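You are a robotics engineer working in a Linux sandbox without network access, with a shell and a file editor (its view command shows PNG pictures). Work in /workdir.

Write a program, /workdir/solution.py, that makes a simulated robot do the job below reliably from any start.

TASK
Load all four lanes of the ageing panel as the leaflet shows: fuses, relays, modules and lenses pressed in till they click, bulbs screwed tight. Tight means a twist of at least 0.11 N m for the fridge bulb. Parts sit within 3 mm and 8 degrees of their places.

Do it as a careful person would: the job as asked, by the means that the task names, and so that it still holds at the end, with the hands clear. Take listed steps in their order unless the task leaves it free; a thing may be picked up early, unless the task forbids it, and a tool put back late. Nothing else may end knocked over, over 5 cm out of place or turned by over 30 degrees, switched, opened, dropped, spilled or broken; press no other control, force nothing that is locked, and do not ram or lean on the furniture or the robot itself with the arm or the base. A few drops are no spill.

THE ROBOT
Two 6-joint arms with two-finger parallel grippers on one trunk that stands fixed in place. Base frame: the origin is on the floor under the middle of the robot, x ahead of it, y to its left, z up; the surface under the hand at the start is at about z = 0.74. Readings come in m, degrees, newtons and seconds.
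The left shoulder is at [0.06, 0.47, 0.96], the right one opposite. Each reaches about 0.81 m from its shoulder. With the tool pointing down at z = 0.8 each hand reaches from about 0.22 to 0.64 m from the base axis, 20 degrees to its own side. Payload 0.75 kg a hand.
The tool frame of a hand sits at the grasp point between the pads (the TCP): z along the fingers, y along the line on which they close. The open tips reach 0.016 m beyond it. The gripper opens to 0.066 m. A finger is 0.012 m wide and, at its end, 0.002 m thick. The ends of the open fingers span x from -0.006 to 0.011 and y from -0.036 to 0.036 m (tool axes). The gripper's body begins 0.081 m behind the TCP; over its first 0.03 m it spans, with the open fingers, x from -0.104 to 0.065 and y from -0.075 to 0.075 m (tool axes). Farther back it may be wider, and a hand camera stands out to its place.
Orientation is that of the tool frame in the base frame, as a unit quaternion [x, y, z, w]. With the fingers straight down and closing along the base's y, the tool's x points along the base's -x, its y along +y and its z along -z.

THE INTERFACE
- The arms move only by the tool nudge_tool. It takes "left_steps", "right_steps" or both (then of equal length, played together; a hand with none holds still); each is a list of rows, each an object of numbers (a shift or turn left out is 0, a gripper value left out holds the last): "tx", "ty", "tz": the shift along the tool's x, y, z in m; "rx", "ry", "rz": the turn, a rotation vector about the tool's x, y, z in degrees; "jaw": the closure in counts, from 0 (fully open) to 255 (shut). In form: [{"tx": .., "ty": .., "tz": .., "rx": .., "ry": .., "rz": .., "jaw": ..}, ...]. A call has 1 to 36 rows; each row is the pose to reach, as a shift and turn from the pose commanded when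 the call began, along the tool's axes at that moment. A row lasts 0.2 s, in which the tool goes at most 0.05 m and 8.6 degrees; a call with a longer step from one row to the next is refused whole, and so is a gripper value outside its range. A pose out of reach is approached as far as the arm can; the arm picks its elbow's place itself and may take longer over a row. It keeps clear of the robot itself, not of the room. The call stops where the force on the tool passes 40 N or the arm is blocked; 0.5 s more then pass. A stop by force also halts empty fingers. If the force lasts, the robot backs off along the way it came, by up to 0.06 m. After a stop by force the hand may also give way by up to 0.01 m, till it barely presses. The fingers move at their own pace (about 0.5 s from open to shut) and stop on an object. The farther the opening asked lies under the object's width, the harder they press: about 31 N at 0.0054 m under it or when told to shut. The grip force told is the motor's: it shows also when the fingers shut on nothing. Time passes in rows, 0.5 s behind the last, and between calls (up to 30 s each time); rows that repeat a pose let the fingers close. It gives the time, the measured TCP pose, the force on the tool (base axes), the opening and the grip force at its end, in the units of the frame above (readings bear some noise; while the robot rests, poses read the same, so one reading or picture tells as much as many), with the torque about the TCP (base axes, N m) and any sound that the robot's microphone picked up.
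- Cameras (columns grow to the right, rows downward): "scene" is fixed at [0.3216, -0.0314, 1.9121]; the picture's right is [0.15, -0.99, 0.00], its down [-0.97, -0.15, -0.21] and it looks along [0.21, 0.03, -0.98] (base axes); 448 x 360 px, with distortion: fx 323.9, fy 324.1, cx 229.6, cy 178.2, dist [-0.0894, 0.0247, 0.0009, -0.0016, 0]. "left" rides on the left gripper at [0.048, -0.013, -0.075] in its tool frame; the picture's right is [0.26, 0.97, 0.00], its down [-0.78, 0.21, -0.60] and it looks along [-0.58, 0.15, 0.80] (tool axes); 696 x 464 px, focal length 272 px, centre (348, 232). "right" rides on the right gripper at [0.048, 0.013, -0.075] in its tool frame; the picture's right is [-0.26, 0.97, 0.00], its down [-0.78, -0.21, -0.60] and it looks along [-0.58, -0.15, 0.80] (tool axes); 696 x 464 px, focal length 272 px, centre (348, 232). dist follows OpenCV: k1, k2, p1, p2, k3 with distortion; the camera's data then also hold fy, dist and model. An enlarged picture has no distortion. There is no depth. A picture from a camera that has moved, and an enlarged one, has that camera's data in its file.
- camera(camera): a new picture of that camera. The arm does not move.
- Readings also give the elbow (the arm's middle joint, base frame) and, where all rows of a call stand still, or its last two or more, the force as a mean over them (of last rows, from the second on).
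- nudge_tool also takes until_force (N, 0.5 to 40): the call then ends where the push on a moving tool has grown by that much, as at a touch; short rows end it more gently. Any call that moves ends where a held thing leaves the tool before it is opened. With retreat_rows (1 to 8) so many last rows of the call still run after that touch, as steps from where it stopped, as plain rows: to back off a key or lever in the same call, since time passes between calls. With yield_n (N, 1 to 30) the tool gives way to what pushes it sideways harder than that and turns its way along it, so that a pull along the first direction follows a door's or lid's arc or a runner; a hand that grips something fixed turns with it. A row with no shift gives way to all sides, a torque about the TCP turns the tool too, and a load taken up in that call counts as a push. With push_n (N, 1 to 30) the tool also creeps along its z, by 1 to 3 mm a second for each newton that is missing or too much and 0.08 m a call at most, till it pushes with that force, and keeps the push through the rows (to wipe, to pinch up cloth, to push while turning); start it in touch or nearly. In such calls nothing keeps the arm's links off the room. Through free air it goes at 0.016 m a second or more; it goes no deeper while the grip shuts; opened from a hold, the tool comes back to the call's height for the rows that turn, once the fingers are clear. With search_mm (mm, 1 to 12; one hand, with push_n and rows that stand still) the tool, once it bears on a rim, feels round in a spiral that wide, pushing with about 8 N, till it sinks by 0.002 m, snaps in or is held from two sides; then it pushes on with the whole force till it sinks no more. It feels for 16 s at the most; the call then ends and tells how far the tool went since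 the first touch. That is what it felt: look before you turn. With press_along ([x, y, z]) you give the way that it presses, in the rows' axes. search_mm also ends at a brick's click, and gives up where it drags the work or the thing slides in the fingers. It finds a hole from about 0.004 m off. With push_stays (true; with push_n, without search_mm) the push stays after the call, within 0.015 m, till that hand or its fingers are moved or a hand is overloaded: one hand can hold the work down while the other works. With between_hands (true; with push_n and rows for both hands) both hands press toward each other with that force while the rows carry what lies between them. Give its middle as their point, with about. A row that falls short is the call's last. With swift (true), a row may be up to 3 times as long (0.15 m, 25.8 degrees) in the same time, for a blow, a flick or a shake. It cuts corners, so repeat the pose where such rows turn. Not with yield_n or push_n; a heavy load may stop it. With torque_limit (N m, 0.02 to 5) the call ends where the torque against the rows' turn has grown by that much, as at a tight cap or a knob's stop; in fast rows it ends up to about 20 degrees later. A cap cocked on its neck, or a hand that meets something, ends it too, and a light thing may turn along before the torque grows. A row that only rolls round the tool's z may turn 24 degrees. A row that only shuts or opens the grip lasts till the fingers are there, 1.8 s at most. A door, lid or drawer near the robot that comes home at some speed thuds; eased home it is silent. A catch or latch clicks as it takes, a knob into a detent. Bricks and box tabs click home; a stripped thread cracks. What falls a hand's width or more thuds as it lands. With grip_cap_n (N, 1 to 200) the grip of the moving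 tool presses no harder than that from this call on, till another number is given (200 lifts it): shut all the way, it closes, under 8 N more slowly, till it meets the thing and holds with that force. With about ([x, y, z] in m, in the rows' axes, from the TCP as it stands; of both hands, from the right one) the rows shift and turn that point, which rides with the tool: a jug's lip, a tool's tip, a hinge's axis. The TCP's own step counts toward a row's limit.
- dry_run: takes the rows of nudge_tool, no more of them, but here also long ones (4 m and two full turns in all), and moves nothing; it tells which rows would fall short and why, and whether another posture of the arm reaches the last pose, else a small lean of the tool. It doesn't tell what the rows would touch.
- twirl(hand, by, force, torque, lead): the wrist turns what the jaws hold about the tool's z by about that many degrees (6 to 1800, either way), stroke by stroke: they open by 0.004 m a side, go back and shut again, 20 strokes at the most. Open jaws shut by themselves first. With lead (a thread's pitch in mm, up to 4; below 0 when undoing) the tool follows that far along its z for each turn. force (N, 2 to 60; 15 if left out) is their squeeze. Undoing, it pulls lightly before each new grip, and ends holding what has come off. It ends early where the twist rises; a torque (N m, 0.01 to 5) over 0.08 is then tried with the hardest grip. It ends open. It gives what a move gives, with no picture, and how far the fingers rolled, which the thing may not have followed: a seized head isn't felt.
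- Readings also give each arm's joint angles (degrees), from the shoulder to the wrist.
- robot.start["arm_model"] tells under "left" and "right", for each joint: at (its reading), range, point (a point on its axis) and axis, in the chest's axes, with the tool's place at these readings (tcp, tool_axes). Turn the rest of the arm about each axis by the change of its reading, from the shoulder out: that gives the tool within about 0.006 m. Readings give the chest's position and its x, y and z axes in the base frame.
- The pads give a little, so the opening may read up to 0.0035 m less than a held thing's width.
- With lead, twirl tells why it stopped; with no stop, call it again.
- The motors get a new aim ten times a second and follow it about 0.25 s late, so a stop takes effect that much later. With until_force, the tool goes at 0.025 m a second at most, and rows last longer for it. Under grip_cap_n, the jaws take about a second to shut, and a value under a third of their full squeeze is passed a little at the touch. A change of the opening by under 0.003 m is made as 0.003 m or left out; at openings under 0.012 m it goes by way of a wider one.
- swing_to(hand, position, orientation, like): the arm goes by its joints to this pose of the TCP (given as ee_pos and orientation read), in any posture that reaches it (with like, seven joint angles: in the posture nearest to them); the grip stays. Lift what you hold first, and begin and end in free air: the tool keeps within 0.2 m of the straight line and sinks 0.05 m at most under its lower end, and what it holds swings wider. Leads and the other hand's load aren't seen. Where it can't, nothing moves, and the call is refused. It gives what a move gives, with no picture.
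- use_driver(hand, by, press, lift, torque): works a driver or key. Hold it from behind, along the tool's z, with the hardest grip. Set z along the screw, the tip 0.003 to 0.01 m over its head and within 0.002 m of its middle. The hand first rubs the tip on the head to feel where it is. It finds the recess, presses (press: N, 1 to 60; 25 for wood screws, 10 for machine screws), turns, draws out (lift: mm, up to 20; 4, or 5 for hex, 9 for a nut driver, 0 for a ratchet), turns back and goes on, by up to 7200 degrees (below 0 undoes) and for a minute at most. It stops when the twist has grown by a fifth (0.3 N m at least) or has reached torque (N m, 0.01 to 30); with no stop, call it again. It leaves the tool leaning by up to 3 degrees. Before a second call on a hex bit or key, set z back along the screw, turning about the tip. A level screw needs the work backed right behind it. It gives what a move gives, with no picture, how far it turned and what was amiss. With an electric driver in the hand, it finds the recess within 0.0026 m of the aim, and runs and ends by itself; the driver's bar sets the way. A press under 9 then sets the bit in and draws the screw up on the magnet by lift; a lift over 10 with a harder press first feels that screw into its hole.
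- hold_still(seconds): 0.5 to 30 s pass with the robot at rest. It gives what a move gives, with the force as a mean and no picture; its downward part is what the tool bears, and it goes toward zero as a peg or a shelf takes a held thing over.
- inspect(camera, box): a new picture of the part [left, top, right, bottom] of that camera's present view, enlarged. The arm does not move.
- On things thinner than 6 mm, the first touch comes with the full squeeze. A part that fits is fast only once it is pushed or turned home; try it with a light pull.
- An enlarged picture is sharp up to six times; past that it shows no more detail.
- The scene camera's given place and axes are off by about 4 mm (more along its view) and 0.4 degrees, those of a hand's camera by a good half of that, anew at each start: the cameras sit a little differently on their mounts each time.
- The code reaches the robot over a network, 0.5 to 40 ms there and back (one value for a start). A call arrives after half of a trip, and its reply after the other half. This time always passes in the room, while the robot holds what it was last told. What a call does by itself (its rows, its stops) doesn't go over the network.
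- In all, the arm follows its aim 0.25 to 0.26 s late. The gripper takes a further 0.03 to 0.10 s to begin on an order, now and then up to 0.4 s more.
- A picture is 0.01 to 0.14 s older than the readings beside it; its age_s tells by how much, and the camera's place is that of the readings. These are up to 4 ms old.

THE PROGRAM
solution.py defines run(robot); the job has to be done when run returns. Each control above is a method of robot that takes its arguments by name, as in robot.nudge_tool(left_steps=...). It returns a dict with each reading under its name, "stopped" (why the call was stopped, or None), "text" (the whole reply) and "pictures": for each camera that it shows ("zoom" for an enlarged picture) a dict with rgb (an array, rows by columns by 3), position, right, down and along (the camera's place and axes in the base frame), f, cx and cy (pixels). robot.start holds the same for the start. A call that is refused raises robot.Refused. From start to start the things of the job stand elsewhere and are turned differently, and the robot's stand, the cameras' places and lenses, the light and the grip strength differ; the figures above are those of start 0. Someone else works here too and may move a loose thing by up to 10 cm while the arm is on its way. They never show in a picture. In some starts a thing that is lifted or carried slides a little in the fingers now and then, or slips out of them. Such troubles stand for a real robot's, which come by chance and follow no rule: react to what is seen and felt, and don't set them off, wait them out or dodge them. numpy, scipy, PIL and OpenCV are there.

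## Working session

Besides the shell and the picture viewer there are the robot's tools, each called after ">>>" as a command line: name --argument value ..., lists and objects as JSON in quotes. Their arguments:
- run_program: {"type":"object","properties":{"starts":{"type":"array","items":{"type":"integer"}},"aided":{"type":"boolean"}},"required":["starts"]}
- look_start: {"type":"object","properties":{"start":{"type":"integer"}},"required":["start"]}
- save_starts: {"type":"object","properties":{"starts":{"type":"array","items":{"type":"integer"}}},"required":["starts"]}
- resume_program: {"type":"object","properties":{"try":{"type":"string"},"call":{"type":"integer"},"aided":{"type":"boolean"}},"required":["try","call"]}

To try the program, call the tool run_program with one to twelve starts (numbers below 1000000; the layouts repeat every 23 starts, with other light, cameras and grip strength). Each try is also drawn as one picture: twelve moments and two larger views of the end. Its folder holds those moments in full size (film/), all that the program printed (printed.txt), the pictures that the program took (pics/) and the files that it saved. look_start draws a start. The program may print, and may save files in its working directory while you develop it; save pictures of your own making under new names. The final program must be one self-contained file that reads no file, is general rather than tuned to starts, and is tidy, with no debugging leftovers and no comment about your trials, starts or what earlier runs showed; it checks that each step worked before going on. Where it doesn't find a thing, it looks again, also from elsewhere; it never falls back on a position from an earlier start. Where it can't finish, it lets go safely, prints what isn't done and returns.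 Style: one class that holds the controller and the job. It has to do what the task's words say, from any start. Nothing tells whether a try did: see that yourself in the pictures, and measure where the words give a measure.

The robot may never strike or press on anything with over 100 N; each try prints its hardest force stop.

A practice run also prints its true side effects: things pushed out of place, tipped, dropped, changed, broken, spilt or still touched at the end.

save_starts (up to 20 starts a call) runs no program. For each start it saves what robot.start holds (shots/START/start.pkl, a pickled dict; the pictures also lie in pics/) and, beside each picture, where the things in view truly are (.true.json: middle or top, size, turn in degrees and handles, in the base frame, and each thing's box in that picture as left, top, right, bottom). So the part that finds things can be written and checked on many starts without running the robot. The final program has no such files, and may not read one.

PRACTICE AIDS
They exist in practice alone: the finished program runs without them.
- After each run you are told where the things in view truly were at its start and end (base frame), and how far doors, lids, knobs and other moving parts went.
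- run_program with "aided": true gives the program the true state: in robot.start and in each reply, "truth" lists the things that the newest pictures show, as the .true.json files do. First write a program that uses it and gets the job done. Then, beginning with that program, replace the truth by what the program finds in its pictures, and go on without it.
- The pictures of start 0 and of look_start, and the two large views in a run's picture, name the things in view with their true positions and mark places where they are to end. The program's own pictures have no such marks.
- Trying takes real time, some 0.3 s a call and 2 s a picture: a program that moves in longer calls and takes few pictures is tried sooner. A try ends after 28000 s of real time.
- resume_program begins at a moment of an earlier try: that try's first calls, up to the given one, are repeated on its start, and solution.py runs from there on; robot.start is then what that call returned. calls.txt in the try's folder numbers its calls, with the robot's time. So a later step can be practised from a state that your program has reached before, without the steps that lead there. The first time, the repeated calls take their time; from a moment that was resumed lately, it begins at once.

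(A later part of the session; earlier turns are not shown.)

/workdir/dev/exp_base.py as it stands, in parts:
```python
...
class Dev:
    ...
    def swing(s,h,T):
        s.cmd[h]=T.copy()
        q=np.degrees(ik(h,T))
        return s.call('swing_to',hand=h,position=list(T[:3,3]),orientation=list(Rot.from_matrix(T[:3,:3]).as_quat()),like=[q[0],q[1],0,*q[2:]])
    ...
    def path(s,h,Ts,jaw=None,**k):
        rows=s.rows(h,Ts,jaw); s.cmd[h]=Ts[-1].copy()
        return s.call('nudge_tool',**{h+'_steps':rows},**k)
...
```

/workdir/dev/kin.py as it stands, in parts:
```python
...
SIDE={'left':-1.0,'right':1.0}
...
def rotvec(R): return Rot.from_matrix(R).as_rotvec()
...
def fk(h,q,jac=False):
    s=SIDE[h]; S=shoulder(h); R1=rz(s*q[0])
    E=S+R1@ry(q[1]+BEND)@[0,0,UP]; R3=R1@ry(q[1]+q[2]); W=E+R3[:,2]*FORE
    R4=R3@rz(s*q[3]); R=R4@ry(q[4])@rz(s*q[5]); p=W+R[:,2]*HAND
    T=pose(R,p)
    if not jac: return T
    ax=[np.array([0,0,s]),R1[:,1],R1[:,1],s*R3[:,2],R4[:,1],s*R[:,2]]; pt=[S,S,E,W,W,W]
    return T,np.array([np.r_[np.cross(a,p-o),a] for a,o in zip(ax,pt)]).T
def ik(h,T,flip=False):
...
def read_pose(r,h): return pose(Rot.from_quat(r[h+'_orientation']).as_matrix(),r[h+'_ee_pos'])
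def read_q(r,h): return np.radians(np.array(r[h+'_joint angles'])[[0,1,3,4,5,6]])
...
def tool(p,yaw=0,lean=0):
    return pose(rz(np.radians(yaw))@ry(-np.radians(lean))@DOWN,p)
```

```bash
cd /workdir; cat dev/e1.py; ls runs/004_start0 runs/006_start0; head -c 5000 runs/006_start0/printed.txt; python3 - <<'E'
import pickle
L=pickle.load(open('/workdir/runs/008_start0/log.pkl','rb'))
for i in (6,7,8): print(L[i][0],L[i][2]['text'][:900]); print(list(L[i][2]))
E
```

```text
def run(robot):
    d=Dev(robot); h='right'
    t0=time.time()
    r=d.swing(h,tool([0.48,-0.15,0.88],0,10)); print(r['text']); d.show(h); print(time.time()-t0)
    r=d.move(h,d.cmd[h]); print(r['text'], r['pictures'].keys()); d.show(h); print(time.time()-t0)
    r=d.call('hold_still',seconds=2); d.show(h); print(time.time()-t0)
    r=d.call('camera',camera=h); print(r['text'],r.keys()); print(time.time()-t0)
    T0=d.cmd[h].copy()
    for ax in (0,1,2):
        for k in [1,2,3,4,6,8,10,8,6,4,2,0,-2,-4,-6,-8,-4,0]:
            T=T0.copy(); T[ax,3]+=k*1e-3
            d.move(h,T); d.show(h,f'ax{ax} {k}')
    print(time.time()-t0)
    save()
runs/004_start0:
calls.txt
film
film.png
pics
printed.txt
solution.py

runs/006_start0:
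calls.txt
film
film.png
log.pkl
pics
printed.txt
solution.py
time: 1.4
left_ee_pos: [0.3142, 0.1622, 1.0554]
left_orientation: [0.001, 1.0, 0.006, -0.004]
left_force: [-0.8, 1.1, -0.1]
left_moment: [0.01, -0.03, 0.0]
left_grip_width: 0.0661
left_grip_force: 0.1
left_joint angles: [50.5, 8.3, 0.0, 80.3, 0.0, 92.2, 50.3]
left_elbow: [0.125, 0.391, 1.2479]
right_ee_pos: [0.4789, -0.1516, 0.8764]
right_orientation: [0.003, 0.997, -0.004, 0.08]
right_force: [0.9, 0.2, 2.6]
right_moment: [-0.1, 0.2, 0.0]
right_grip_width: 0.0661
right_grip_force: 0.1
right_joint angles: [39.6, 34.6, 0.0, 74.9, -6.9, 64.0, 42.6]
right_elbow: [0.229, -0.3301, 1.1731]
chest position: [-0.0, 0.0, 0.9599]
chest axes: [[1.0, 0.0, 0.0], [0.0, 1.0, 0.0], [0.0, 0.0, 1.0]]
 t 1.4 dp [-1.1 -1.6 -3.6] dq [-0.12  0.49 -0.24  0.22  0.67  0.11] F [0.9, 0.2, 2.6] [-0.1, 0.2, 0.0] None
0.7316348552703857
time: 2.3
left_ee_pos: [0.3142, 0.1622, 1.0554]
left_orientation: [0.001, 1.0, 0.006, -0.004]
left_force: [-0.3, 0.6, 0.7]
left_mean force: [-0.76, 0.85, -0.63]
left_moment: [-0.01, -0.04, 0.02]
left_grip_width: 0.0661
left_grip_force: 0.0
left_joint angles: [50.5, 8.3, 0.0, 80.3, 0.0, 92.2, 50.3]
left_elbow: [0.125, 0.391, 1.2479]
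right_ee_pos: [0.4789, -0.1515, 0.8759]
right_orientation: [0.003, 0.997, -0.004, 0.08]
right_force: [0.1, -0.2, 1.8]
right_mean force: [0.49, 0.43, 2.78]
right_moment: [-0.08, 0.19, -0.04]
right_grip_width: 0.0661
right_grip_force: 0.0
right_joint angles: [39.6, 34.6, 0.0, 74.9, -6.9, 63.9, 42.5]
right_elbow: [0.229, -0.3301, 1.1731]
right joints allow a turn about the tool's z of: [130.0, -210.0]
chest position: [-0.0, 0.0, 0.9599]
chest axes: [[1.0, 0.0, 0.0], [0.0, 1.0, 0.0], [0.0, 0.0, 1.0]] dict_keys([])
 t 2.3 dp [-1.1 -1.5 -4.1] dq [-0.11  0.54 -0.22  0.22  0.61  0.13] F [0.1, -0.2, 1.8] [-0.08, 0.19, -0.04] None
1.1903536319732666
 t 4.9 dp [-1.5 -1.6 -4.6] dq [-0.09  0.5  -0.04  0.22  0.47  0.05] F [-0.3, -0.2, 2.1] [-0.07, 0.16, -0.04] None
2.2907631397247314
taken dict_keys(['stopped', 'text', 'taken', 'truth', 'pictures'])
2.87553334236145
ax0 1 t 5.8 dp [-2.6 -1.6 -5. ] dq [-0.04  0.41  0.18  0.29  0.42 -0.03] F [-2.2, -2.0, 2.0] [0.01, 0.05, -0.06] None
ax0 2 t 6.8 dp [-3.5 -1.8 -6.7] dq [0.07 0.47 0.42 0.07 0.29 0.19] F [-5.5, -3.7, 0.6] [0.02, 0.01, 0.0] None
ax0 3 t 7.7 dp [-4.6 -1.8 -7.3] dq [0.15 0.34 0.78 0.05 0.07 0.19] F [-6.4, -5.1, -0.3] [0.11, -0.13, 0.0] None
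ax0 4 t 8.6 dp [-3.3 -1.3 -6.9] dq [ 0.1   0.56  0.29  0.08  0.32 -0.02] F [-7.7, -5.0, 0.4] [0.13, -0.16, 0.0] None
ax0 6 t 9.5 dp [-4.1 -0.6 -7.7] dq [0.22 0.58 0.41 0.05 0.19 0.13] F [-6.6, -5.6, 0.3] [0.15, -0.17, 0.01] None
ax0 8 t 10.5 dp [-4.2 -0.9 -7.8] dq [0.2  0.53 0.52 0.05 0.13 0.11] F [-7.0, -6.3, -0.5] [0.15, -0.18, 0.03] None
ax0 10 t 11.4 dp [-4.3 -1.5 -7.6] dq [ 0.19  0.47  0.58 -0.05  0.2   0.14] F [-8.2, -5.4, -0.1] [0.12, -0.19, 0.01] None
ax0 8 t 12.3 dp [-2.2 -1.5 -7.6] dq [ 0.04  0.8  -0.   -0.01  0.44 -0.06] F [-1.9, -0.8, 1.3] [-0.02, -0.01, 0.0] None
ax0 6 t 13.2 dp [-1.4 -2.3 -9.4] dq [-0.11  1.12 -0.22  0.08  0.57 -0.24] F [4.1, 3.1, 0.8] [-0.16, 0.18, -0.02] None
ax0 4 t 14.2 dp [ -1.2  -3.2 -12.5] dq [-0.19  1.47 -0.25  0.05  0.57 -0.17] F [4.4, 4.2, -0.7] [-0.08, 0.13, -0.03] None
ax0 2 t 15.1 dp [ -1.9  -3.5 -15.2] dq [-0.19  1.69 -0.1   0.11  0.45 -0.17] F [5.8, 4.3, 0.1] [-0.09, 0.16, -0.04] None
ax0 0 t 16.0 dp [ -2.8  -3.6 -18. ] dq [-0.16  1.91  0.05  0.17  0.32 -0.13] F [7.5, 6.4, -0.6] [-0.14, 0.19, -0.01] None
ax0 -2 t 17.0 dp [ -2.5  -3.6 -19.2] dq [-0.2   2.21 -0.25  0.26  0.57 -0.24] F [8.5, 6.6, -1.4] [-0.07, 0.18, -0.06] None
ax0 -4 t 17.9 dp [ -1.8  -3.4 -19.8] dq [-0.21  2.44 -0.53  0.18  0.7  -0.21] F [9.1, 6.9, -1.6] [-0.1, 0.2, -0.04] None
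ax0 -6 t 18.8 dp [ -2.3  -3.9 -19.9] dq [-0.21  2.31 -0.27  0.18  0.56 -0.21] F [9.1, 6.9, -2.3] [-0.1, 0.19, -0.05] None
ax0 -8 t 19.7 dp [ -2.   -4.  -19.3] dq [-0.25  2.3  -0.36  0.2   0.66 -0.26] F [8.6, 7.6, -1.5] [-0.12, 0.2, -0.03] None
ax0 -4 t 20.7 dp [ -4.9  -2.9 -17.7] dq [ 0.05  1.67  0.45  0.16  0.19 -0.02] F [-2.0, -0.8, -1.8] [0.13, -0.11, 0.0] None
ax0 0 t 21.6 dp [ -4.9  -1.7 -12.5] dq [0.2  1.   0.63 0.01 0.04 0.17] F [-4.7, -4.1, -1.5] [0.13, -0.13, 0.04] None
ax1 1 t 22.5 dp [ -4.   -2.  -11.3] dq [0.1  0.9  0.56 0.04 0.03 0.05] F [-5.4, -4.4, 0.0] [0.12, -0.13, 0.02] None
ax1 2 t 23.4 dp [ -4.   -3.  -11.1] dq [ 0.02  0.76  0.77  0.04 -0.04  0.09] F [-4.6, -4.0, -0.9] [0.17, -0.14, 0.03] None
ax1 3 t 24.4 dp [ -3.7  -3.8 -10.7] dq [-0.08  0.68  0.84  0.05 -0.03 -0.01] F [-5.6, -4.3, -0.3] [0.14, -0.13, 0.03] None
ax1 4 t 25.3 dp [-2.5 -3.8 -8.5] dq [-0.17  0.59  0.55  0.09  0.16 -0.15] F [-6.9, -5.2, -0.2] [0.12, -0.16, 0.02] None
ax1 6 t 26.2 dp [-2.7 -4.4 -7.9] dq [-0.24  0.39  0.79  0.2   0.04 -0.26] F [-7.0, -6.7, -0.8] [0.12, -0.14, 0.05] None
ax1 8 t 27.1 dp [-2.2 -3.7 -7.8] dq [-0.22  0.54  0.49  0.21  0.19 -0.25] F [-8.0, -6.8, -1.1] [0.18, -0.15, 0.04] None
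ax1 10 t 28.1 dp [-2.6 -3.8 -8.7] dq [-0.2   0.53  0.7   0.2   0.   -0.2 ] F [-7.5, -5.5, 0.1] [0.19, -0.12, 0.04] None
ax1 8 t swing_to time: 5.4
left_ee_pos: [0.299, 0.4494, 0.9961]
left_orientation: [0.0, 1.0, 0.001, -0.01]
left_force: [5.5, -1.0, 1.0]
left_moment: [-0.02, 0.14, 0.03]
left_grip_width: 0.0661
left_grip_force: 0.1
left_joint angles: [5.0, -20.4, 0.0, 123.2, 0.0, 78.3, 4.9]
left_elbow: [0.011, 0.474, 1.262]
right_ee_pos: [0.4641, -0.0652, 0.8909]
right_orientation: [-0.049, 0.974, 0.001, 0.22]
right_force: [-5.8, -6.6, 0.8]
right_moment: [-0.17, 0.17, -0.1]
right_grip_width: 0.0661
right_grip_force: 0.0
right_joint angles: [51.5, 36.5, 0.0, 71.8, -22.6, 56.2, 55.8]
right_elbow: [0.201, -0.2929, 1.166]
chest position: [-0.0, 0.0, 0.9599]
chest axes: [[1.0, 0.0001, 0.0], [-0.0001, 1.0, 0.0], [0.0, 0.0, 1.0]]
['stopped', 'text', 'time', 'left_ee_pos', 'left_orientation', 'left_force', 'left_moment', 'left_grip_width', 'left_grip_force', 'left_joint angles', 'left_elbow', 'right_ee_pos', 'right_orientation', 'right_force', 'right_moment', 'right_grip_width', 'right_grip_force', 'right_joint angles', 'right_elbow', 'chest position', 'chest axes']
nudge_tool time: 7.1
left_ee_pos: [0.2989, 0.4494, 0.996]
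left_orientation: [0.0, 1.0, 0.001, -0.01]
left_force: [4.8, -0.5, 1.0]
left_mean force: [4.3, -0.5, 1.05]
left_moment: [0.01, 0.14, 0.0]
left_grip_width: 0.0661
left_grip_force: 0.1
left_joint angles: [5.0, -20.5, 0.0, 123.3, 0.0, 78.3, 4.9]
left_elbow: [0.011, 0.474, 1.262]
right_ee_pos: [0.467, -0.0625, 0.83]
right_orientation: [-0.047, 0.973, 0.007, 0.225]
right_force: [1.2, 1.3, 2.9]
right_mean force: [0.8, 1.47, 2.53]
right_moment: [-0.16, 0.11, -0.14]
right_grip_width: 0.0661
right_grip_force: 0.0
right_joint angles: [51.4, 41.8, 0.0, 74.8, -25.5, 47.9, 60.5]
right_elbow: [0.2119, -0.279, 1.1439]
right joints allow a turn about the tool's z of: [110.0, -230.0]
chest position: [-0.0, 0.0, 0.9599]
chest axes: [[1.0, 0.0, 0.0], [0.0, 1.0, 0.0], [0.0, 0.0, 1.0]]
['stopped', 'text', 'time', 'left_ee_pos', 'left_orientation', 'left_force', 'left_mean force', 'left_moment', 'left_grip_width', 'left_grip_force', 'left_joint angles', 'left_elbow', 'right_ee_pos', 'right_orientation', 'right_force', 'right_mean force', 'right_moment', 'right_grip_width', 'right_grip_force', 'right_joint angles', 'right_elbow', "right joints allow a turn about the tool's z of", 'chest position', 'chest axes']
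camera taken
['stopped', 'text', 'taken']
```

```bash
cd /workdir; python3 -c "import matplotlib; print(matplotlib.__version__)"; cat > dev/srv2.py <<'E'
import sys; sys.path.insert(0,'dev')
from kin import *
L=pickle.load(open(f'runs/006_start0/log.pkl','rb')); h='right'; q0=None
for name,kw,r,cmd,ps in L:
    if name=='nudge_tool':
        q=ik(h,read_pose(r,h)); qc=ik(h,cmd[h]); T,J=fk(h,q,True); tau=J.T@np.r_[r[h+'_mean force'],r[h+'_moment']]
        if q0 is None: q0=qc
        f=lambda v:' '.join('%5.2f'%x for x in v)
        print('c',f(np.degrees(qc-q0)),'| q',f(np.degrees(q-q0)),'| t',f(tau))
E
python3 dev/srv2.py
```

```text
c  0.00  0.00  0.00  0.00  0.00  0.00 | q -0.11  0.54 -0.22  0.22  0.61  0.13 | t -0.02 -1.32 -0.85  0.01  0.01  0.03Traceback (most recent call last):
  File "<string>", line 1, in <module>
    import matplotlib; print(matplotlib.__version__)
    ^^^^^^^^^^^^^^^^^
ModuleNotFoundError: No module named 'matplotlib'
Traceback (most recent call last):
  File "/workdir/dev/srv2.py", line 6, in <module>
    q=ik(h,read_pose(r,h)); qc=ik(h,cmd[h]); T,J=fk(h,q,True); tau=J.T@np.r_[r[h+'_mean force'],r[h+'_moment']]
                                                                             ~^^^^^^^^^^^^^^^^^
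KeyError: 'right_mean force'
```

```bash
cd /workdir; sed -i "s/r\[h+'_mean force'\]/r.get(h+'_mean force',r[h+'_force'])/" dev/srv2.py; python3 dev/srv2.py
```

```text
c  0.00  0.00  0.00  0.00  0.00  0.00 | q -0.11  0.54 -0.22  0.22  0.61  0.13 | t -0.02 -1.32 -0.85  0.01  0.01  0.03
c -0.07  0.15 -0.27  0.02  0.11 -0.09 | q -0.12  0.56 -0.09  0.31  0.53 -0.13 | t -0.20 -0.77  0.31  0.01  0.58  0.06
c -0.15  0.30 -0.54  0.04  0.22 -0.19 | q -0.07  0.77 -0.12  0.11  0.50  0.01 | t  0.20  0.25  1.78  0.17  1.28  0.00
c -0.22  0.46 -0.81  0.05  0.32 -0.28 | q -0.07  0.79 -0.03  0.11  0.39 -0.09 | t -0.10  0.70  2.37  0.10  1.46  0.02
c -0.29  0.61 -1.08  0.07  0.43 -0.37 | q -0.19  1.17 -0.79  0.15  0.75 -0.39 | t  0.35  0.38  2.39  0.24  1.58  0.02
c -0.43  0.92 -1.63  0.11  0.66 -0.55 | q -0.22  1.50 -1.22  0.16  0.84 -0.43 | t -0.24  0.37  2.25  0.04  1.48  0.02
c -0.58  1.23 -2.19  0.14  0.88 -0.74 | q -0.38  1.76 -1.67  0.19  1.01 -0.62 | t -0.41  0.86  2.70 -0.01  1.64 -0.00
c -0.72  1.55 -2.75  0.18  1.11 -0.92 | q -0.53  2.02 -2.16  0.13  1.31 -0.78 | t  0.32  0.69  2.69  0.22  1.71  0.01
c -0.58  1.23 -2.19  0.14  0.88 -0.74 | q -0.54  2.03 -2.19  0.13  1.32 -0.79 | t  0.26 -0.51  0.19  0.07  0.36 -0.00
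c -0.43  0.92 -1.63  0.11  0.66 -0.55 | q -0.55  2.04 -1.86  0.18  1.23 -0.79 | t -0.01 -0.64 -1.53 -0.09 -0.79 -0.01
c -0.29  0.61 -1.08  0.07  0.43 -0.37 | q -0.48  2.08 -1.34  0.12  1.00 -0.54 | t  0.35 -0.04 -1.45  0.08 -1.04  0.02
c -0.15  0.30 -0.54  0.04  0.22 -0.19 | q -0.34  1.99 -0.64  0.14  0.67 -0.36 | t -0.07 -0.56 -2.03 -0.08 -1.25  0.02
c  0.00  0.00  0.00  0.00  0.00  0.00 | q -0.16  1.91  0.05  0.17  0.32 -0.13 | t  0.29 -0.42 -2.60 -0.02 -1.71 -0.01
c  0.15 -0.30  0.53 -0.04 -0.21  0.19 | q -0.06  1.91  0.28  0.23  0.36 -0.05 | t -0.01 -0.15 -2.70 -0.04 -1.92  0.05
c  0.29 -0.60  1.06 -0.07 -0.42  0.37 | q  0.09  1.84  0.54  0.11  0.27  0.16 | t -0.06 -0.09 -2.82 -0.09 -2.02  0.02
c  0.44 -0.90  1.59 -0.11 -0.63  0.56 | q  0.23  1.42  1.32  0.07 -0.07  0.35 | t -0.09  0.26 -2.64 -0.08 -2.01  0.03
c  0.59 -1.19  2.10 -0.14 -0.83  0.75 | q  0.34  1.11  1.75  0.06 -0.18  0.49 | t  0.37 -0.13 -2.88  0.03 -2.03  0.01
c  0.29 -0.60  1.06 -0.07 -0.42  0.37 | q  0.35  1.07  1.51  0.08 -0.23  0.36 | t  0.31  0.97  1.00  0.20  0.26  0.02
c  0.00  0.00  0.00  0.00  0.00  0.00 | q  0.20  1.00  0.63  0.01  0.04  0.17 | t -0.17  1.18  2.16  0.06  1.08 -0.02
c  0.09  0.13 -0.22 -0.01  0.11  0.08 | q  0.19  1.03  0.34  0.03  0.14  0.13 | t -0.09  0.46  1.93  0.07  1.20  0.00
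c  0.18  0.25 -0.45 -0.01  0.21  0.16 | q  0.19  1.02  0.32  0.03  0.18  0.24 | t -0.17  0.81  1.90  0.07  1.01 -0.00
c  0.26  0.38 -0.67 -0.02  0.32  0.24 | q  0.19  1.06  0.16  0.03  0.29  0.22 | t  0.03  0.61  2.03  0.12  1.21 -0.01
c  0.35  0.51 -0.90 -0.03  0.43  0.31 | q  0.18  1.10 -0.35  0.07  0.59  0.16 | t  0.06  0.67  2.44  0.13  1.51  0.00
c  0.52  0.77 -1.36 -0.04  0.65  0.47 | q  0.28  1.15 -0.57  0.16  0.69  0.21 | t -0.49  1.09  2.95 -0.04  1.75 -0.03
c  0.70  1.03 -1.82 -0.05  0.87  0.62 | q  0.48  1.57 -1.33  0.16  1.06  0.37 | t -0.21  1.27  3.22  0.12  1.87 -0.01
c  0.87  1.29 -2.28 -0.06  1.09  0.77 | q  0.67  1.81 -1.59  0.14  1.09  0.57 | t  0.19  0.56  2.51  0.24  1.61 -0.01
c  0.70  1.03 -1.82 -0.05  0.87  0.62 | q  0.71  1.82 -1.60  0.13  1.10  0.61 | t -0.28  0.06  1.23  0.04  0.88  0.05
c  0.52  0.77 -1.36 -0.04  0.65  0.47 | q  0.73  1.85 -1.57  0.03  1.12  0.67 | t  0.09 -0.76 -1.27 -0.03 -0.55  0.02
c  0.35  0.51 -0.90 -0.03  0.43  0.31 | q  0.57  1.84 -1.06  0.02  0.93  0.44 | t  0.27 -1.09 -2.05  0.02 -1.04 -0.00
c  0.18  0.25 -0.45 -0.01  0.21  0.16 | q  0.32  1.76 -0.67  0.10  0.68  0.30 | t  0.25 -0.57 -1.86 -0.00 -1.11  0.02
c  0.00  0.00  0.00  0.00  0.00  0.00 | q  0.14  1.76  0.05  0.06  0.42  0.08 | t  0.05 -0.49 -2.43 -0.10 -1.55  0.02
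c -0.18 -0.25  0.44  0.01 -0.21 -0.16 | q -0.02  1.71  0.58  0.04  0.09 -0.03 | t  0.59 -0.13 -2.55  0.07 -1.81 -0.00
c -0.35 -0.50  0.88  0.03 -0.42 -0.32 | q -0.10  1.54  1.00  0.03 -0.02 -0.20 | t  0.70  0.16 -2.71  0.06 -2.04 -0.02
c -0.53 -0.75  1.32  0.04 -0.63 -0.48 | q -0.33  1.35  1.49  0.04 -0.34 -0.40 | t  0.45 -0.20 -2.91  0.01 -2.03  0.02
c -0.71 -0.99  1.75  0.05 -0.83 -0.64 | q -0.47  1.10  1.86  0.04 -0.47 -0.53 | t  0.14  0.10 -2.64 -0.08 -1.94 -0.01
c -0.35 -0.50  0.88  0.03 -0.42 -0.32 | q -0.48  1.09  1.42 -0.01 -0.27 -0.55 | t -0.41  1.46  1.06 -0.08  0.13  0.01
c  0.00  0.00  0.00  0.00  0.00  0.00 | q -0.28  1.11  0.53  0.14  0.05 -0.37 | t -0.57  1.06  1.96 -0.15  0.97 -0.05
c  0.00 -0.07 -0.08  0.01  0.15 -0.02 | q -0.27  1.15  0.38  0.14  0.33 -0.38 | t -0.21  1.16  1.77 -0.04  0.76 -0.04
c  0.00 -0.14 -0.16  0.02  0.30 -0.04 | q -0.22  1.02  0.55  0.05  0.21 -0.28 | t -0.07  1.07  1.47  0.00  0.56 -0.07
c  0.00 -0.20 -0.25  0.03  0.45 -0.06 | q -0.23  1.05  0.46  0.04  0.44 -0.30 | t  0.34  1.43  1.88  0.20  0.74 -0.02
c  0.00 -0.27 -0.33  0.04  0.60 -0.08 | q -0.25  1.05  0.40  0.13  0.58 -0.25 | t  0.25  1.32  1.23  0.13  0.29 -0.02
c  0.00 -0.40 -0.50  0.06  0.90 -0.12 | q -0.20  1.04  0.27  0.04  0.79 -0.30 | t -0.17  1.23  1.49  0.01  0.54 -0.02
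c  0.00 -0.53 -0.67  0.07  1.20 -0.17 | q -0.20  1.04 -0.01  0.05  1.23 -0.23 | t -0.03  1.70  1.52  0.07  0.31 -0.02
c  0.00 -0.66 -0.85  0.09  1.50 -0.21 | q -0.20  0.95 -0.23  0.06  1.54 -0.28 | t -0.11  1.15  0.98  0.00  0.17 -0.02
c  0.00 -0.53 -0.67  0.07  1.20 -0.17 | q -0.19  0.95 -0.27  0.07  1.58 -0.27 | t  0.46  0.56  0.06  0.12 -0.14 -0.01
c  0.00 -0.40 -0.50  0.06  0.90 -0.12 | q -0.19  1.02 -0.43  0.17  1.44 -0.31 | t  0.13 -0.37 -1.40 -0.09 -0.83 -0.01
c  0.00 -0.27 -0.33  0.04  0.60 -0.08 | q -0.21  0.99 -0.16  0.18  0.87 -0.29 | t -0.14 -0.40 -1.87 -0.16 -1.16 -0.02
c  0.00 -0.14 -0.16  0.02  0.30 -0.04 | q -0.17  1.02 -0.15  0.09  0.75 -0.20 | t -0.24 -0.51 -1.11 -0.17 -0.51 -0.01
c  0.00  0.00  0.00  0.00  0.00  0.00 | q -0.17  0.98  0.08  0.08  0.41 -0.17 | t -0.18 -1.10 -1.88 -0.17 -0.87 -0.01
c  0.00  0.14  0.16 -0.02 -0.30  0.04 | q -0.16  1.00  0.07  0.09  0.24 -0.15 | t  0.09 -0.55 -0.28  0.03  0.14  0.02
c  0.00  0.28  0.32 -0.04 -0.59  0.08 | q -0.17  1.01  0.10  0.11 -0.13 -0.14 | t  0.07 -1.51 -1.32 -0.05 -0.28 -0.01
c  0.00  0.42  0.47 -0.06 -0.89  0.13 | q -0.16  1.06  0.17  0.11 -0.41 -0.23 | t -0.03 -1.89 -1.33 -0.06 -0.12 -0.00
c  0.00  0.56  0.63 -0.08 -1.18  0.17 | q -0.19  1.05  0.49  0.19 -0.80 -0.25 | t  0.25 -1.55 -0.93  0.05  0.04 -0.01
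c  0.00  0.28  0.32 -0.04 -0.59  0.08 | q -0.18  1.07  0.48  0.18 -0.65 -0.24 | t -0.34  0.08  0.98 -0.07  0.61 -0.01
c  0.00  0.00  0.00  0.00  0.00  0.00 | q -0.16  1.10  0.29  0.05  0.23 -0.11 | t -0.28  1.40  2.07  0.02  0.92 -0.01
```

```bash
cd /workdir; cat > dev/e4.py <<'E'
def run(robot):
    d=Dev(robot); rng=np.random.default_rng(1); out=[]
    for h,T0 in (('right',tool([0.47,-0.10,0.86],0,22)),('left',tool([0.56,0.02,0.88],-60,42))):
        d.swing(h,T0); q0=ik(h,T0); band=np.radians([0.25,1.05,0.7,0.25,0.35,0.25])
        for mode in ('fast','slow','step'):
            for i in range(14 if mode!='step' else 40):
                if mode=='step':
                    q=ik(h,d.cmd[h])+band*rng.choice([-1,1],6)*rng.uniform(0.1,2.5,6)*(1 if i%2 else 0.4)+0.2*(q0-ik(h,d.cmd[h]))
                    qs=[q]*2
                else:
                    q=q0+np.radians(rng.normal(size=6)*0.5)
                    if mode=='fast': qs=[q+band*a*(-1)**k for k,a in enumerate(np.linspace(3.0,0.3,12))]+[q]
                    else: qs=[q+band*a*(-1)**k for k,a in enumerate(np.linspace(1.6,0.2,10)) for _ in (0,1)]+[q]
                r=d.path(h,[fk(h,x) for x in qs]); out.append((h,mode,q,r))
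        d.swing(h,tool([0.3,-0.45*SIDE[h],1.0]))
    pickle.dump(out,open('out.pkl','wb'))
E
cat dev/kin.py dev/exp_base.py dev/e4.py > solution.py
```

```text
(no output)
```

>>> run_program --starts '[0,5]'

```text
start 0: the program crashed; ended at 2 s after 2 calls; force stops 0; side effects: none; picture: runs/009_start0/film.png
truly, at the start (base frame, m): banded fuse middle [0.544, 0.303, 0.753], turned 12.0 degrees; banded fuse middle [0.556, 0.247, 0.753], turned 12.0 degrees; banded fuse middle [0.567, 0.192, 0.753], turned 12.0 degrees; banded fuse middle [0.579, 0.133, 0.753], turned 12.0 degrees; blue relay middle [0.349, 0.263, 0.758], turned -117.0 degrees; black relay middle [0.361, 0.069, 0.758], turned -86.0 degrees; black relay middle [0.352, 0.02, 0.758], turned -123.0 degrees; blue relay middle [0.471, 0.199, 0.758], turned -109.0 degrees; chip module middle [0.446, -0.334, 0.746], turned -121.0 degrees; chip module middle [0.511, -0.371, 0.746], turned -100.0 degrees; chip module middle [0.393, -0.405, 0.746], turned -88.0 degrees; chip module middle [0.421, -0.515, 0.746], turned -80.0 degrees; clear lens middle [0.584, -0.338, 0.751], turned -86.0 degrees; orange lens middle [0.683, -0.37, 0.751], turned -106.0 degrees; clear lens middle [0.587, -0.444, 0.751], turned -91.0 degrees; orange lens middle [0.662, -0.528, 0.751], turned -76.0 degrees
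truly, at the end (base frame, m): banded fuse middle [0.544, 0.303, 0.753], turned 12.0 degrees; banded fuse middle [0.556, 0.247, 0.753], turned 12.0 degrees; banded fuse middle [0.567, 0.192, 0.753], turned 12.0 degrees; banded fuse middle [0.579, 0.133, 0.753], turned 12.0 degrees; blue relay middle [0.349, 0.263, 0.758], turned -117.0 degrees; black relay middle [0.361, 0.069, 0.758], turned -86.0 degrees; black relay middle [0.352, 0.02, 0.758], turned -123.0 degrees; blue relay middle [0.471, 0.199, 0.758], turned -109.0 degrees; chip module middle [0.446, -0.334, 0.746], turned -121.0 degrees; chip module middle [0.511, -0.371, 0.746], turned -100.0 degrees; chip module middle [0.393, -0.405, 0.746], turned -88.0 degrees; chip module middle [0.421, -0.515, 0.746], turned -80.0 degrees; clear lens middle [0.584, -0.338, 0.751], turned -86.0 degrees; orange lens middle [0.683, -0.37, 0.751], turned -106.0 degrees; clear lens middle [0.587, -0.444, 0.751], turned -91.0 degrees; orange lens middle [0.662, -0.528, 0.751], turned -76.0 degrees
Traceback (most recent call last):
  File "solution.py", line 90, in run
    r=d.path(h,[fk(h,x) for x in qs]); out.append((h,mode,q,r))
  File "solution.py", line 64, in path
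    return s.call('nudge_tool',**{h+'_steps':rows},**k)
           ~~~~~~^^^^^^^^^^^^^^^^^^^^^^^^^^^^^^^^^^^^^^
  File "solution.py", line 46, in call
    r=getattr(s.robot,name)(**k)
Refused: row 1 steps farther than a row can; nothing moved

start 5: the program crashed; ended at 1 s after 2 calls; force stops 0; side effects: none; picture: runs/009_start5/film.png
truly, at the start (base frame, m): banded fuse middle [0.571, 0.308, 0.753], turned -3.0 degrees; banded fuse middle [0.568, 0.25, 0.753], turned -3.0 degrees; banded fuse middle [0.565, 0.195, 0.753], turned -3.0 degrees; banded fuse middle [0.562, 0.135, 0.753], turned -3.0 degrees; blue relay middle [0.447, 0.3, 0.758], turned -97.0 degrees; black relay middle [0.396, 0.142, 0.758], turned -109.0 degrees; black relay middle [0.441, 0.099, 0.758], turned -98.0 degrees; blue relay middle [0.369, 0.202, 0.758], turned -95.0 degrees; chip module middle [0.429, -0.309, 0.746], turned -55.0 degrees; chip module middle [0.375, -0.391, 0.746], turned -115.0 degrees; chip module middle [0.475, -0.455, 0.746], turned -54.0 degrees; chip module middle [0.47, -0.389, 0.746], turned -55.0 degrees; clear lens middle [0.658, -0.335, 0.751], turned -76.0 degrees; orange lens middle [0.692, -0.431, 0.751], turned -113.0 degrees; clear lens middle [0.557, -0.381, 0.751], turned -92.0 degrees; orange lens middle [0.527, -0.521, 0.751], turned -107.0 degrees
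truly, at the end (base frame, m): banded fuse middle [0.571, 0.308, 0.753], turned -3.0 degrees; banded fuse middle [0.568, 0.25, 0.753], turned -3.0 degrees; banded fuse middle [0.565, 0.195, 0.753], turned -3.0 degrees; banded fuse middle [0.562, 0.135, 0.753], turned -3.0 degrees; blue relay middle [0.447, 0.3, 0.758], turned -97.0 degrees; black relay middle [0.396, 0.142, 0.758], turned -109.0 degrees; black relay middle [0.441, 0.099, 0.758], turned -98.0 degrees; blue relay middle [0.369, 0.202, 0.758], turned -95.0 degrees; chip module middle [0.429, -0.309, 0.746], turned -55.0 degrees; chip module middle [0.375, -0.391, 0.746], turned -115.0 degrees; chip module middle [0.475, -0.455, 0.746], turned -54.0 degrees; chip module middle [0.47, -0.389, 0.746], turned -55.0 degrees; clear lens middle [0.658, -0.335, 0.751], turned -76.0 degrees; orange lens middle [0.692, -0.431, 0.751], turned -113.0 degrees; clear lens middle [0.557, -0.381, 0.751], turned -92.0 degrees; orange lens middle [0.527, -0.521, 0.751], turned -107.0 degrees
Traceback (most recent call last):
  File "solution.py", line 90, in run
    r=d.path(h,[fk(h,x) for x in qs]); out.append((h,mode,q,r))
  File "solution.py", line 64, in path
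    return s.call('nudge_tool',**{h+'_steps':rows},**k)
           ~~~~~~^^^^^^^^^^^^^^^^^^^^^^^^^^^^^^^^^^^^^^
  File "solution.py", line 46, in call
    r=getattr(s.robot,name)(**k)
Refused: row 1 steps farther than a row can; nothing moved
```

```bash
cd /workdir; sed -i 's/np.linspace(3.0,0.3,12)/np.linspace(1.5,0.3,12)/; s/np.linspace(1.6,0.2,10)/np.linspace(1.3,0.2,10)/' dev/e4.py; cat dev/kin.py dev/exp_base.py dev/e4.py > solution.py
```

```text
(no output)
```

>>> run_program --starts '[0]'

```text
start 0: the program crashed; ended at 153 s after 72 calls; force stops 0; side effects: none; picture: runs/010_start0/film.png
truly, at the start (base frame, m): banded fuse middle [0.544, 0.303, 0.753], turned 12.0 degrees; banded fuse middle [0.556, 0.247, 0.753], turned 12.0 degrees; banded fuse middle [0.567, 0.192, 0.753], turned 12.0 degrees; banded fuse middle [0.579, 0.133, 0.753], turned 12.0 degrees; blue relay middle [0.349, 0.263, 0.758], turned -117.0 degrees; black relay middle [0.361, 0.069, 0.758], turned -86.0 degrees; black relay middle [0.352, 0.02, 0.758], turned -123.0 degrees; blue relay middle [0.471, 0.199, 0.758], turned -109.0 degrees; chip module middle [0.446, -0.334, 0.746], turned -121.0 degrees; chip module middle [0.511, -0.371, 0.746], turned -100.0 degrees; chip module middle [0.393, -0.405, 0.746], turned -88.0 degrees; chip module middle [0.421, -0.515, 0.746], turned -80.0 degrees; clear lens middle [0.584, -0.338, 0.751], turned -86.0 degrees; orange lens middle [0.683, -0.37, 0.751], turned -106.0 degrees; clear lens middle [0.587, -0.444, 0.751], turned -91.0 degrees; orange lens middle [0.662, -0.528, 0.751], turned -76.0 degrees
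truly, at the end (base frame, m): banded fuse middle [0.544, 0.303, 0.753], turned 12.0 degrees; banded fuse middle [0.556, 0.247, 0.753], turned 12.0 degrees; banded fuse middle [0.567, 0.192, 0.753], turned 12.0 degrees; banded fuse middle [0.579, 0.133, 0.753], turned 12.0 degrees; blue relay middle [0.349, 0.263, 0.758], turned -117.0 degrees; black relay middle [0.361, 0.069, 0.758], turned -86.0 degrees; black relay middle [0.352, 0.02, 0.758], turned -123.0 degrees; blue relay middle [0.471, 0.199, 0.758], turned -109.0 degrees; chip module middle [0.446, -0.334, 0.746], turned -121.0 degrees; chip module middle [0.511, -0.371, 0.746], turned -100.0 degrees; chip module middle [0.393, -0.405, 0.746], turned -88.0 degrees; chip module middle [0.421, -0.515, 0.746], turned -80.0 degrees; clear lens middle [0.584, -0.338, 0.751], turned -86.0 degrees; orange lens middle [0.683, -0.37, 0.751], turned -106.0 degrees; clear lens middle [0.587, -0.444, 0.751], turned -91.0 degrees; orange lens middle [0.662, -0.528, 0.751], turned -76.0 degrees
Traceback (most recent call last):
  File "solution.py", line 90, in run
    r=d.path(h,[fk(h,x) for x in qs]); out.append((h,mode,q,r))
  File "solution.py", line 64, in path
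    return s.call('nudge_tool',**{h+'_steps':rows},**k)
           ~~~~~~^^^^^^^^^^^^^^^^^^^^^^^^^^^^^^^^^^^^^^
  File "solution.py", line 46, in call
    r=getattr(s.robot,name)(**k)
Refused: row 2 steps farther than a row can; nothing moved
```

```bash
cd /workdir; sed -i 's/band=np.radians(\[0.25,1.05,0.7,0.25,0.35,0.25\])/band=np.radians([0.25,1.05,-0.7,0.25,-0.35,0.25])/' dev/e4.py; python3 - <<'E'
s=open('/workdir/dev/e4.py').read()
s=s.replace("                r=d.path(h,[fk(h,x) for x in qs]); out.append((h,mode,q,r))","""                c=d.cmd[h].copy()
                try: r=d.path(h,[fk(h,x) for x in qs]); out.append((h,mode,q,r))
                except robot.Refused: d.cmd[h]=c""")
open('/workdir/dev/e4.py','w').write(s)
E
cat dev/kin.py dev/exp_base.py dev/e4.py > solution.py
```

```text
(no output)
```

>>> run_program --starts '[0]'

```text
start 0: the program ran to its end; ended at 303 s after 140 calls; force stops 0; side effects: none; picture: runs/011_start0/film.png
truly, at the start (base frame, m): banded fuse middle [0.544, 0.303, 0.753], turned 12.0 degrees; banded fuse middle [0.556, 0.247, 0.753], turned 12.0 degrees; banded fuse middle [0.567, 0.192, 0.753], turned 12.0 degrees; banded fuse middle [0.579, 0.133, 0.753], turned 12.0 degrees; blue relay middle [0.349, 0.263, 0.758], turned -117.0 degrees; black relay middle [0.361, 0.069, 0.758], turned -86.0 degrees; black relay middle [0.352, 0.02, 0.758], turned -123.0 degrees; blue relay middle [0.471, 0.199, 0.758], turned -109.0 degrees; chip module middle [0.446, -0.334, 0.746], turned -121.0 degrees; chip module middle [0.511, -0.371, 0.746], turned -100.0 degrees; chip module middle [0.393, -0.405, 0.746], turned -88.0 degrees; chip module middle [0.421, -0.515, 0.746], turned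 -80.0 degrees; clear lens middle [0.584, -0.338, 0.751], turned -86.0 degrees; orange lens middle [0.683, -0.37, 0.751], turned -106.0 degrees; clear lens middle [0.587, -0.444, 0.751], turned -91.0 degrees; orange lens middle [0.662, -0.528, 0.751], turned -76.0 degrees
truly, at the end (base frame, m): banded fuse middle [0.544, 0.303, 0.753], turned 12.0 degrees; banded fuse middle [0.556, 0.247, 0.753], turned 12.0 degrees; banded fuse middle [0.567, 0.192, 0.753], turned 12.0 degrees; banded fuse middle [0.579, 0.133, 0.753], turned 12.0 degrees; blue relay middle [0.349, 0.263, 0.758], turned -117.0 degrees; black relay middle [0.361, 0.069, 0.758], turned -86.0 degrees; black relay middle [0.352, 0.02, 0.758], turned -123.0 degrees; blue relay middle [0.471, 0.199, 0.758], turned -109.0 degrees; chip module middle [0.446, -0.334, 0.746], turned -121.0 degrees; chip module middle [0.511, -0.371, 0.746], turned -100.0 degrees; chip module middle [0.393, -0.405, 0.746], turned -88.0 degrees; chip module middle [0.421, -0.515, 0.746], turned -80.0 degrees; clear lens middle [0.584, -0.338, 0.751], turned -86.0 degrees; orange lens middle [0.683, -0.37, 0.751], turned -106.0 degrees; clear lens middle [0.587, -0.444, 0.751], turned -91.0 degrees; orange lens middle [0.662, -0.528, 0.751], turned -76.0 degrees
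```

```bash
cd /workdir; cat > dev/srv3.py <<'E'
import sys,glob; sys.path.insert(0,'dev')
from kin import *
O=pickle.load(open(sorted(glob.glob('runs/*/out.pkl'))[-1],'rb'))
def best_q(r,h):
    q=read_q(r,h); T=read_pose(r,h); F,J=fk(h,q,True)
    e=np.r_[T[:3,3]-F[:3,3],rotvec(T[:3,:3]@F[:3,:3].T)]; w=1/np.r_[[3e-5]*3,[6e-4]*3]
    return q+np.linalg.lstsq(np.vstack([J*w[:,None],np.eye(6)/5e-4]),np.r_[e*w,np.zeros(6)],rcond=None)[0]
for h in ('right','left'):
    for mode in ('fast','slow'):
        E=np.degrees([best_q(r,h)-q for a,m,q,r in O if a==h and m==mode]); P=np.array([read_pose(r,h)[:3,3]-fk(h,q)[:3,3] for a,m,q,r in O if a==h and m==mode])*1e3
        print(h,mode,len(E),'mean',E.mean(0).round(2),'std',E.std(0).round(2),'pos std',P.std(0).round(2))
    X=[(np.degrees(q),np.degrees(best_q(r,h))) for a,m,q,r in O if a==h and m=='step']
    for j in range(6):
        # drive = cmd - previous position ; result = new position - cmd
        D=np.array([(X[i][0][j]-X[i-1][1][j],X[i][1][j]-X[i-1][1][j],X[i][1][j]-X[i][0][j]) for i in range(1,len(X))]); D=D[np.argsort(D[:,0])]
        print(h,j,' '.join('%.2f:%.2f'%(a,b) if abs(b)<0.08 else '[%.2f:%.2f]'%(a,c) for a,b,c in D))
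E
python3 dev/srv3.py
```

```text
right fast 14 mean [ 0.01  1.35  0.4   0.18  0.04 -0.09] std [0.09 0.22 0.17 0.16 0.12 0.2 ] pos std [0.7  0.56 2.17]
right slow 14 mean [-0.02  1.23  0.55  0.13 -0.07 -0.02] std [0.06 0.11 0.15 0.12 0.15 0.16] pos std [0.55 0.53 0.87]
right 0 [-0.61:0.19] [-0.56:0.02] [-0.54:-0.14] [-0.45:0.11] [-0.43:0.19] [-0.34:0.20] [-0.33:-0.03] -0.26:-0.06 [-0.26:0.12] -0.23:-0.05 -0.22:-0.04 [-0.15:-0.07] -0.08:0.00 [-0.07:-0.01] -0.06:0.01 -0.05:-0.05 -0.05:0.00 -0.05:-0.04 -0.04:0.01 0.01:-0.01 0.03:-0.01 0.04:-0.01 0.04:0.01 0.04:0.01 0.06:-0.05 0.11:0.01 0.12:-0.04 [0.15:-0.06] 0.24:0.03 0.26:0.02 [0.29:-0.17] [0.34:-0.21] [0.35:-0.19] [0.37:-0.18] [0.42:-0.16] [0.52:-0.26] [0.70:-0.33] [0.70:-0.10] [0.79:-0.30]
right 1 [-5.38:2.56] [-4.82:2.01] [-3.21:1.95] [-3.02:1.98] [-2.70:1.98] [-2.67:1.86] [-2.61:2.20] [-2.59:1.99] -2.30:-0.01 -2.21:0.08 -2.06:0.01 -2.03:-0.08 -1.91:0.03 -1.90:-0.05 [-1.70:1.61] -1.65:0.01 -1.59:-0.01 -1.53:-0.02 -1.27:-0.04 -1.23:-0.02 -1.17:-0.08 -1.14:-0.02 -1.01:-0.01 -0.88:-0.02 -0.82:-0.05 -0.81:-0.01 -0.73:0.05 -0.65:0.00 -0.63:0.00 -0.59:0.01 -0.50:0.04 [-0.41:0.56] [-0.21:0.36] [0.11:0.18] [0.21:0.37] [1.11:0.71] [1.17:0.54] [1.29:0.37] [1.71:0.12]
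right 2 [-2.26:0.90] [-2.16:0.92] [-1.99:0.57] [-1.95:0.95] [-1.93:0.73] [-1.82:1.08] [-1.49:1.06] [-1.35:0.94] [-0.91:0.53] -0.90:-0.06 -0.82:0.03 -0.82:-0.03 -0.74:-0.02 -0.65:-0.00 -0.62:-0.06 -0.58:-0.01 -0.57:-0.04 -0.47:0.03 -0.42:0.02 -0.33:0.01 -0.32:0.04 -0.31:-0.01 -0.22:0.08 [-0.21:-0.11] -0.20:0.01 -0.19:0.04 [-0.10:0.38] [-0.09:0.33] -0.06:0.02 [0.04:0.18] [0.09:0.10] [0.21:0.01] [0.35:0.31] [0.38:0.31] [0.66:0.13] [0.67:-0.20] [0.70:0.29] [0.98:0.07] [1.88:-0.43]
right 3 [-0.78:0.30] [-0.72:0.41] [-0.72:0.13] -0.63:-0.07 [-0.54:0.18] [-0.50:0.28] [-0.46:0.02] [-0.45:0.26] -0.42:0.01 -0.41:-0.01 [-0.37:0.26] [-0.35:0.16] [-0.33:0.22] -0.32:-0.02 -0.30:0.04 [-0.28:0.02] -0.28:0.02 [-0.24:0.14] [-0.23:0.12] -0.20:0.01 [-0.20:0.30] [-0.16:0.05] -0.13:-0.01 [-0.13:0.29] [-0.12:0.01] [-0.09:0.26] -0.08:0.03 [-0.07:0.17] -0.06:0.02 [0.05:0.07] 0.05:0.03 [0.08:0.17] [0.14:0.03] [0.14:0.27] [0.20:-0.01] [0.21:0.19] [0.21:-0.12] [0.35:0.26] [0.37:0.34]
right 4 [-1.09:0.13] [-1.02:0.35] [-0.76:0.67] [-0.72:0.33] [-0.64:0.28] [-0.53:0.24] [-0.52:0.37] [-0.48:0.17] [-0.44:0.17] -0.32:0.04 [-0.32:0.10] [-0.26:-0.38] [-0.22:-0.07] -0.20:-0.02 [-0.19:0.02] [-0.15:0.02] -0.15:-0.03 -0.12:-0.03 -0.10:-0.02 -0.10:-0.05 -0.09:0.06 -0.02:0.00 -0.02:-0.01 [0.06:0.13] [0.08:-0.16] [0.16:0.10] [0.19:0.04] 0.24:0.01 0.24:-0.01 0.24:-0.01 [0.29:-0.18] [0.35:-0.25] [0.38:-0.05] [0.42:0.11] [0.47:0.15] [0.54:-0.36] [0.69:0.01] [0.93:-0.35] [1.04:-0.29]
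right 5 [-0.65:0.36] [-0.65:0.18] [-0.48:0.13] [-0.30:0.12] [-0.29:-0.03] [-0.28:-0.21] [-0.19:-0.00] [-0.14:-0.48] -0.13:0.01 [-0.13:-0.46] [-0.13:-0.09] [-0.07:-0.35] -0.05:0.07 [-0.05:-0.42] -0.02:0.07 [0.01:-0.34] [0.03:0.06] [0.06:0.02] 0.12:-0.04 [0.14:0.08] 0.22:0.04 [0.23:-0.44] [0.25:-0.03] [0.32:-0.08] [0.32:0.00] 0.32:-0.00 [0.33:-0.23] 0.34:-0.07 0.34:0.01 0.40:0.04 0.43:0.01 0.52:0.08 [0.54:-0.22] [0.54:0.10] [0.55:-0.42] [0.58:-0.18] [0.77:-0.24] [0.81:-0.33] [0.91:-0.46]
left fast 14 mean [-0.02  1.42  0.5  -0.23  0.14  0.06] std [0.06 0.24 0.13 0.2  0.13 0.23] pos std [0.55 0.56 2.59]
left slow 14 mean [-0.02  1.32  0.65 -0.07 -0.02 -0.09] std [0.07 0.14 0.19 0.11 0.18 0.13] pos std [0.82 0.42 1.81]
left 0 [-0.75:0.27] [-0.53:0.35] [-0.50:0.33] [-0.49:0.08] [-0.44:0.21] [-0.43:0.25] [-0.41:0.27] [-0.41:-0.00] [-0.35:0.03] -0.33:0.01 -0.31:-0.02 [-0.29:0.20] -0.27:-0.03 -0.20:0.01 -0.19:-0.05 -0.19:-0.06 -0.16:-0.00 -0.13:-0.04 -0.11:0.00 -0.08:0.02 -0.05:0.00 -0.01:0.01 -0.01:-0.04 0.06:0.01 0.06:-0.02 0.10:0.07 0.13:0.02 0.19:0.03 [0.24:-0.07] 0.26:0.02 [0.28:-0.18] [0.36:-0.25] [0.36:-0.17] [0.38:-0.17] [0.38:-0.09] [0.40:-0.02] [0.42:-0.02] [0.51:0.13] [0.67:-0.14]
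left 1 [-5.19:2.38] [-3.50:2.80] [-3.12:2.21] [-3.09:2.65] [-3.05:2.19] [-2.95:2.17] [-2.82:2.61] [-2.80:2.43] [-2.75:2.27] [-2.67:2.04] [-2.43:2.30] -2.38:-0.02 -2.24:-0.07 -2.13:-0.05 -2.02:0.02 -2.00:-0.01 -1.92:0.04 -1.84:0.04 -1.81:-0.02 -1.79:-0.04 -1.74:-0.07 -1.16:-0.05 -1.13:-0.08 -1.00:-0.01 -0.88:0.01 -0.83:-0.04 -0.77:-0.05 -0.71:0.00 [-0.62:0.79] -0.54:-0.01 -0.39:0.04 -0.28:0.02 [-0.13:0.80] [0.15:0.47] [0.18:0.23] [0.68:0.36] [1.15:0.62] [1.58:0.60] [1.87:0.48]
left 2 [-1.81:1.07] [-1.71:1.21] [-1.57:1.47] [-1.55:0.46] [-1.52:1.21] [-1.52:0.84] [-1.49:0.49] [-1.43:0.48] [-1.43:0.94] [-1.29:1.06] [-1.07:0.61] -1.05:-0.00 -1.02:0.03 [-1.01:0.63] [-0.88:0.97] [-0.75:0.59] [-0.73:0.89] -0.70:-0.01 -0.69:-0.06 [-0.69:0.23] -0.56:-0.05 -0.56:0.07 -0.49:0.02 -0.48:0.03 -0.48:0.04 [-0.38:0.17] -0.38:-0.02 [-0.22:0.59] [-0.03:0.16] [0.11:0.98] [0.11:0.33] 0.13:-0.02 [0.13:0.10] [0.17:0.10] [0.49:0.13] [0.76:0.43] [0.87:0.47] [1.30:-0.57] [1.46:0.02]
left 3 [-0.59:-0.62] [-0.39:-0.21] [-0.30:-0.20] [-0.28:-0.08] [-0.28:0.18] [-0.26:0.07] [-0.16:0.03] -0.08:-0.01 [-0.06:-0.43] [-0.03:-0.06] [-0.03:-0.28] [-0.01:0.15] 0.00:-0.01 0.02:-0.01 0.05:0.06 0.08:0.03 0.09:-0.03 [0.18:-0.38] [0.20:0.03] [0.26:-0.59] [0.27:0.04] [0.27:-0.36] [0.32:-0.23] [0.35:-0.53] 0.37:-0.01 [0.39:0.13] [0.47:-0.27] [0.52:-0.11] [0.53:0.31] [0.57:0.06] [0.60:-0.40] [0.62:-0.53] [0.63:-0.76] [0.68:-0.22] [0.74:-0.55] [0.76:0.34] [0.78:-0.37] [0.86:0.03] [0.97:-0.37]
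left 4 [-1.06:-0.16] [-0.96:0.70] [-0.94:0.15] [-0.91:0.56] [-0.84:-0.17] [-0.82:0.29] [-0.82:0.11] [-0.78:0.32] [-0.65:0.29] [-0.58:0.49] [-0.57:0.02] [-0.50:0.27] [-0.50:-0.03] [-0.40:-0.01] [-0.33:-0.12] [-0.29:0.09] [-0.24:0.08] -0.14:-0.00 -0.08:-0.00 [-0.07:0.45] [0.01:0.14] [0.03:0.31] [0.03:0.29] [0.04:0.12] [0.05:0.23] 0.07:0.01 [0.18:-0.01] 0.19:0.04 [0.32:-0.01] [0.33:0.24] [0.35:0.27] [0.45:-0.24] 0.49:0.03 [0.57:-0.21] [0.62:-0.21] [0.78:-0.12] [0.82:-0.43] [1.13:-0.03] [1.42:-0.53]
left 5 [-0.86:-0.47] [-0.69:0.52] [-0.67:-0.34] [-0.60:0.26] [-0.55:0.46] -0.46:0.08 -0.43:-0.03 [-0.32:0.14] [-0.28:0.08] -0.28:-0.06 [-0.26:-0.15] [-0.20:-0.02] [-0.16:-0.04] [-0.16:-0.33] [-0.15:0.27] [-0.11:0.52] -0.07:0.05 [-0.05:-0.34] [-0.02:0.21] [-0.00:-0.42] [0.01:-0.43] 0.02:0.08 [0.06:0.15] 0.08:-0.01 [0.11:-0.21] [0.11:0.17] [0.11:-0.21] [0.21:0.68] [0.23:-0.52] 0.26:-0.02 [0.29:-0.39] [0.29:0.40] [0.34:-0.13] [0.34:-0.03] [0.61:-0.38] [0.64:0.41] [0.72:-0.33] [0.73:-0.11] [0.84:-0.24]
```

```bash
cd /workdir; cat > dev/e4.py <<'E'
def run(robot):
    d=Dev(robot); out=[]
    h,T0='right',tool([0.47,-0.10,0.86],0,22)
    d.swing(h,T0); q0=ik(h,T0)
    try:
        for j in (5,4,3,0):
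            for k in [0,0,.15,.3,.45,.6,.75,.9,1.05,1.2,1.05,.9,.75,.6,.45,.3,.15,0]:
                q=q0.copy(); q[j]+=np.radians(k); r=d.path(h,[fk(h,q)]*2); out.append((h,j,q,r))
        for k in range(8):
            r=d.path(h,[fk(h,q)]*2); out.append((h,9,q,r))
    finally: pickle.dump(out,open('out.pkl','wb'))
E
cat dev/kin.py dev/exp_base.py dev/e4.py > solution.py
```

```text
(no output)
```

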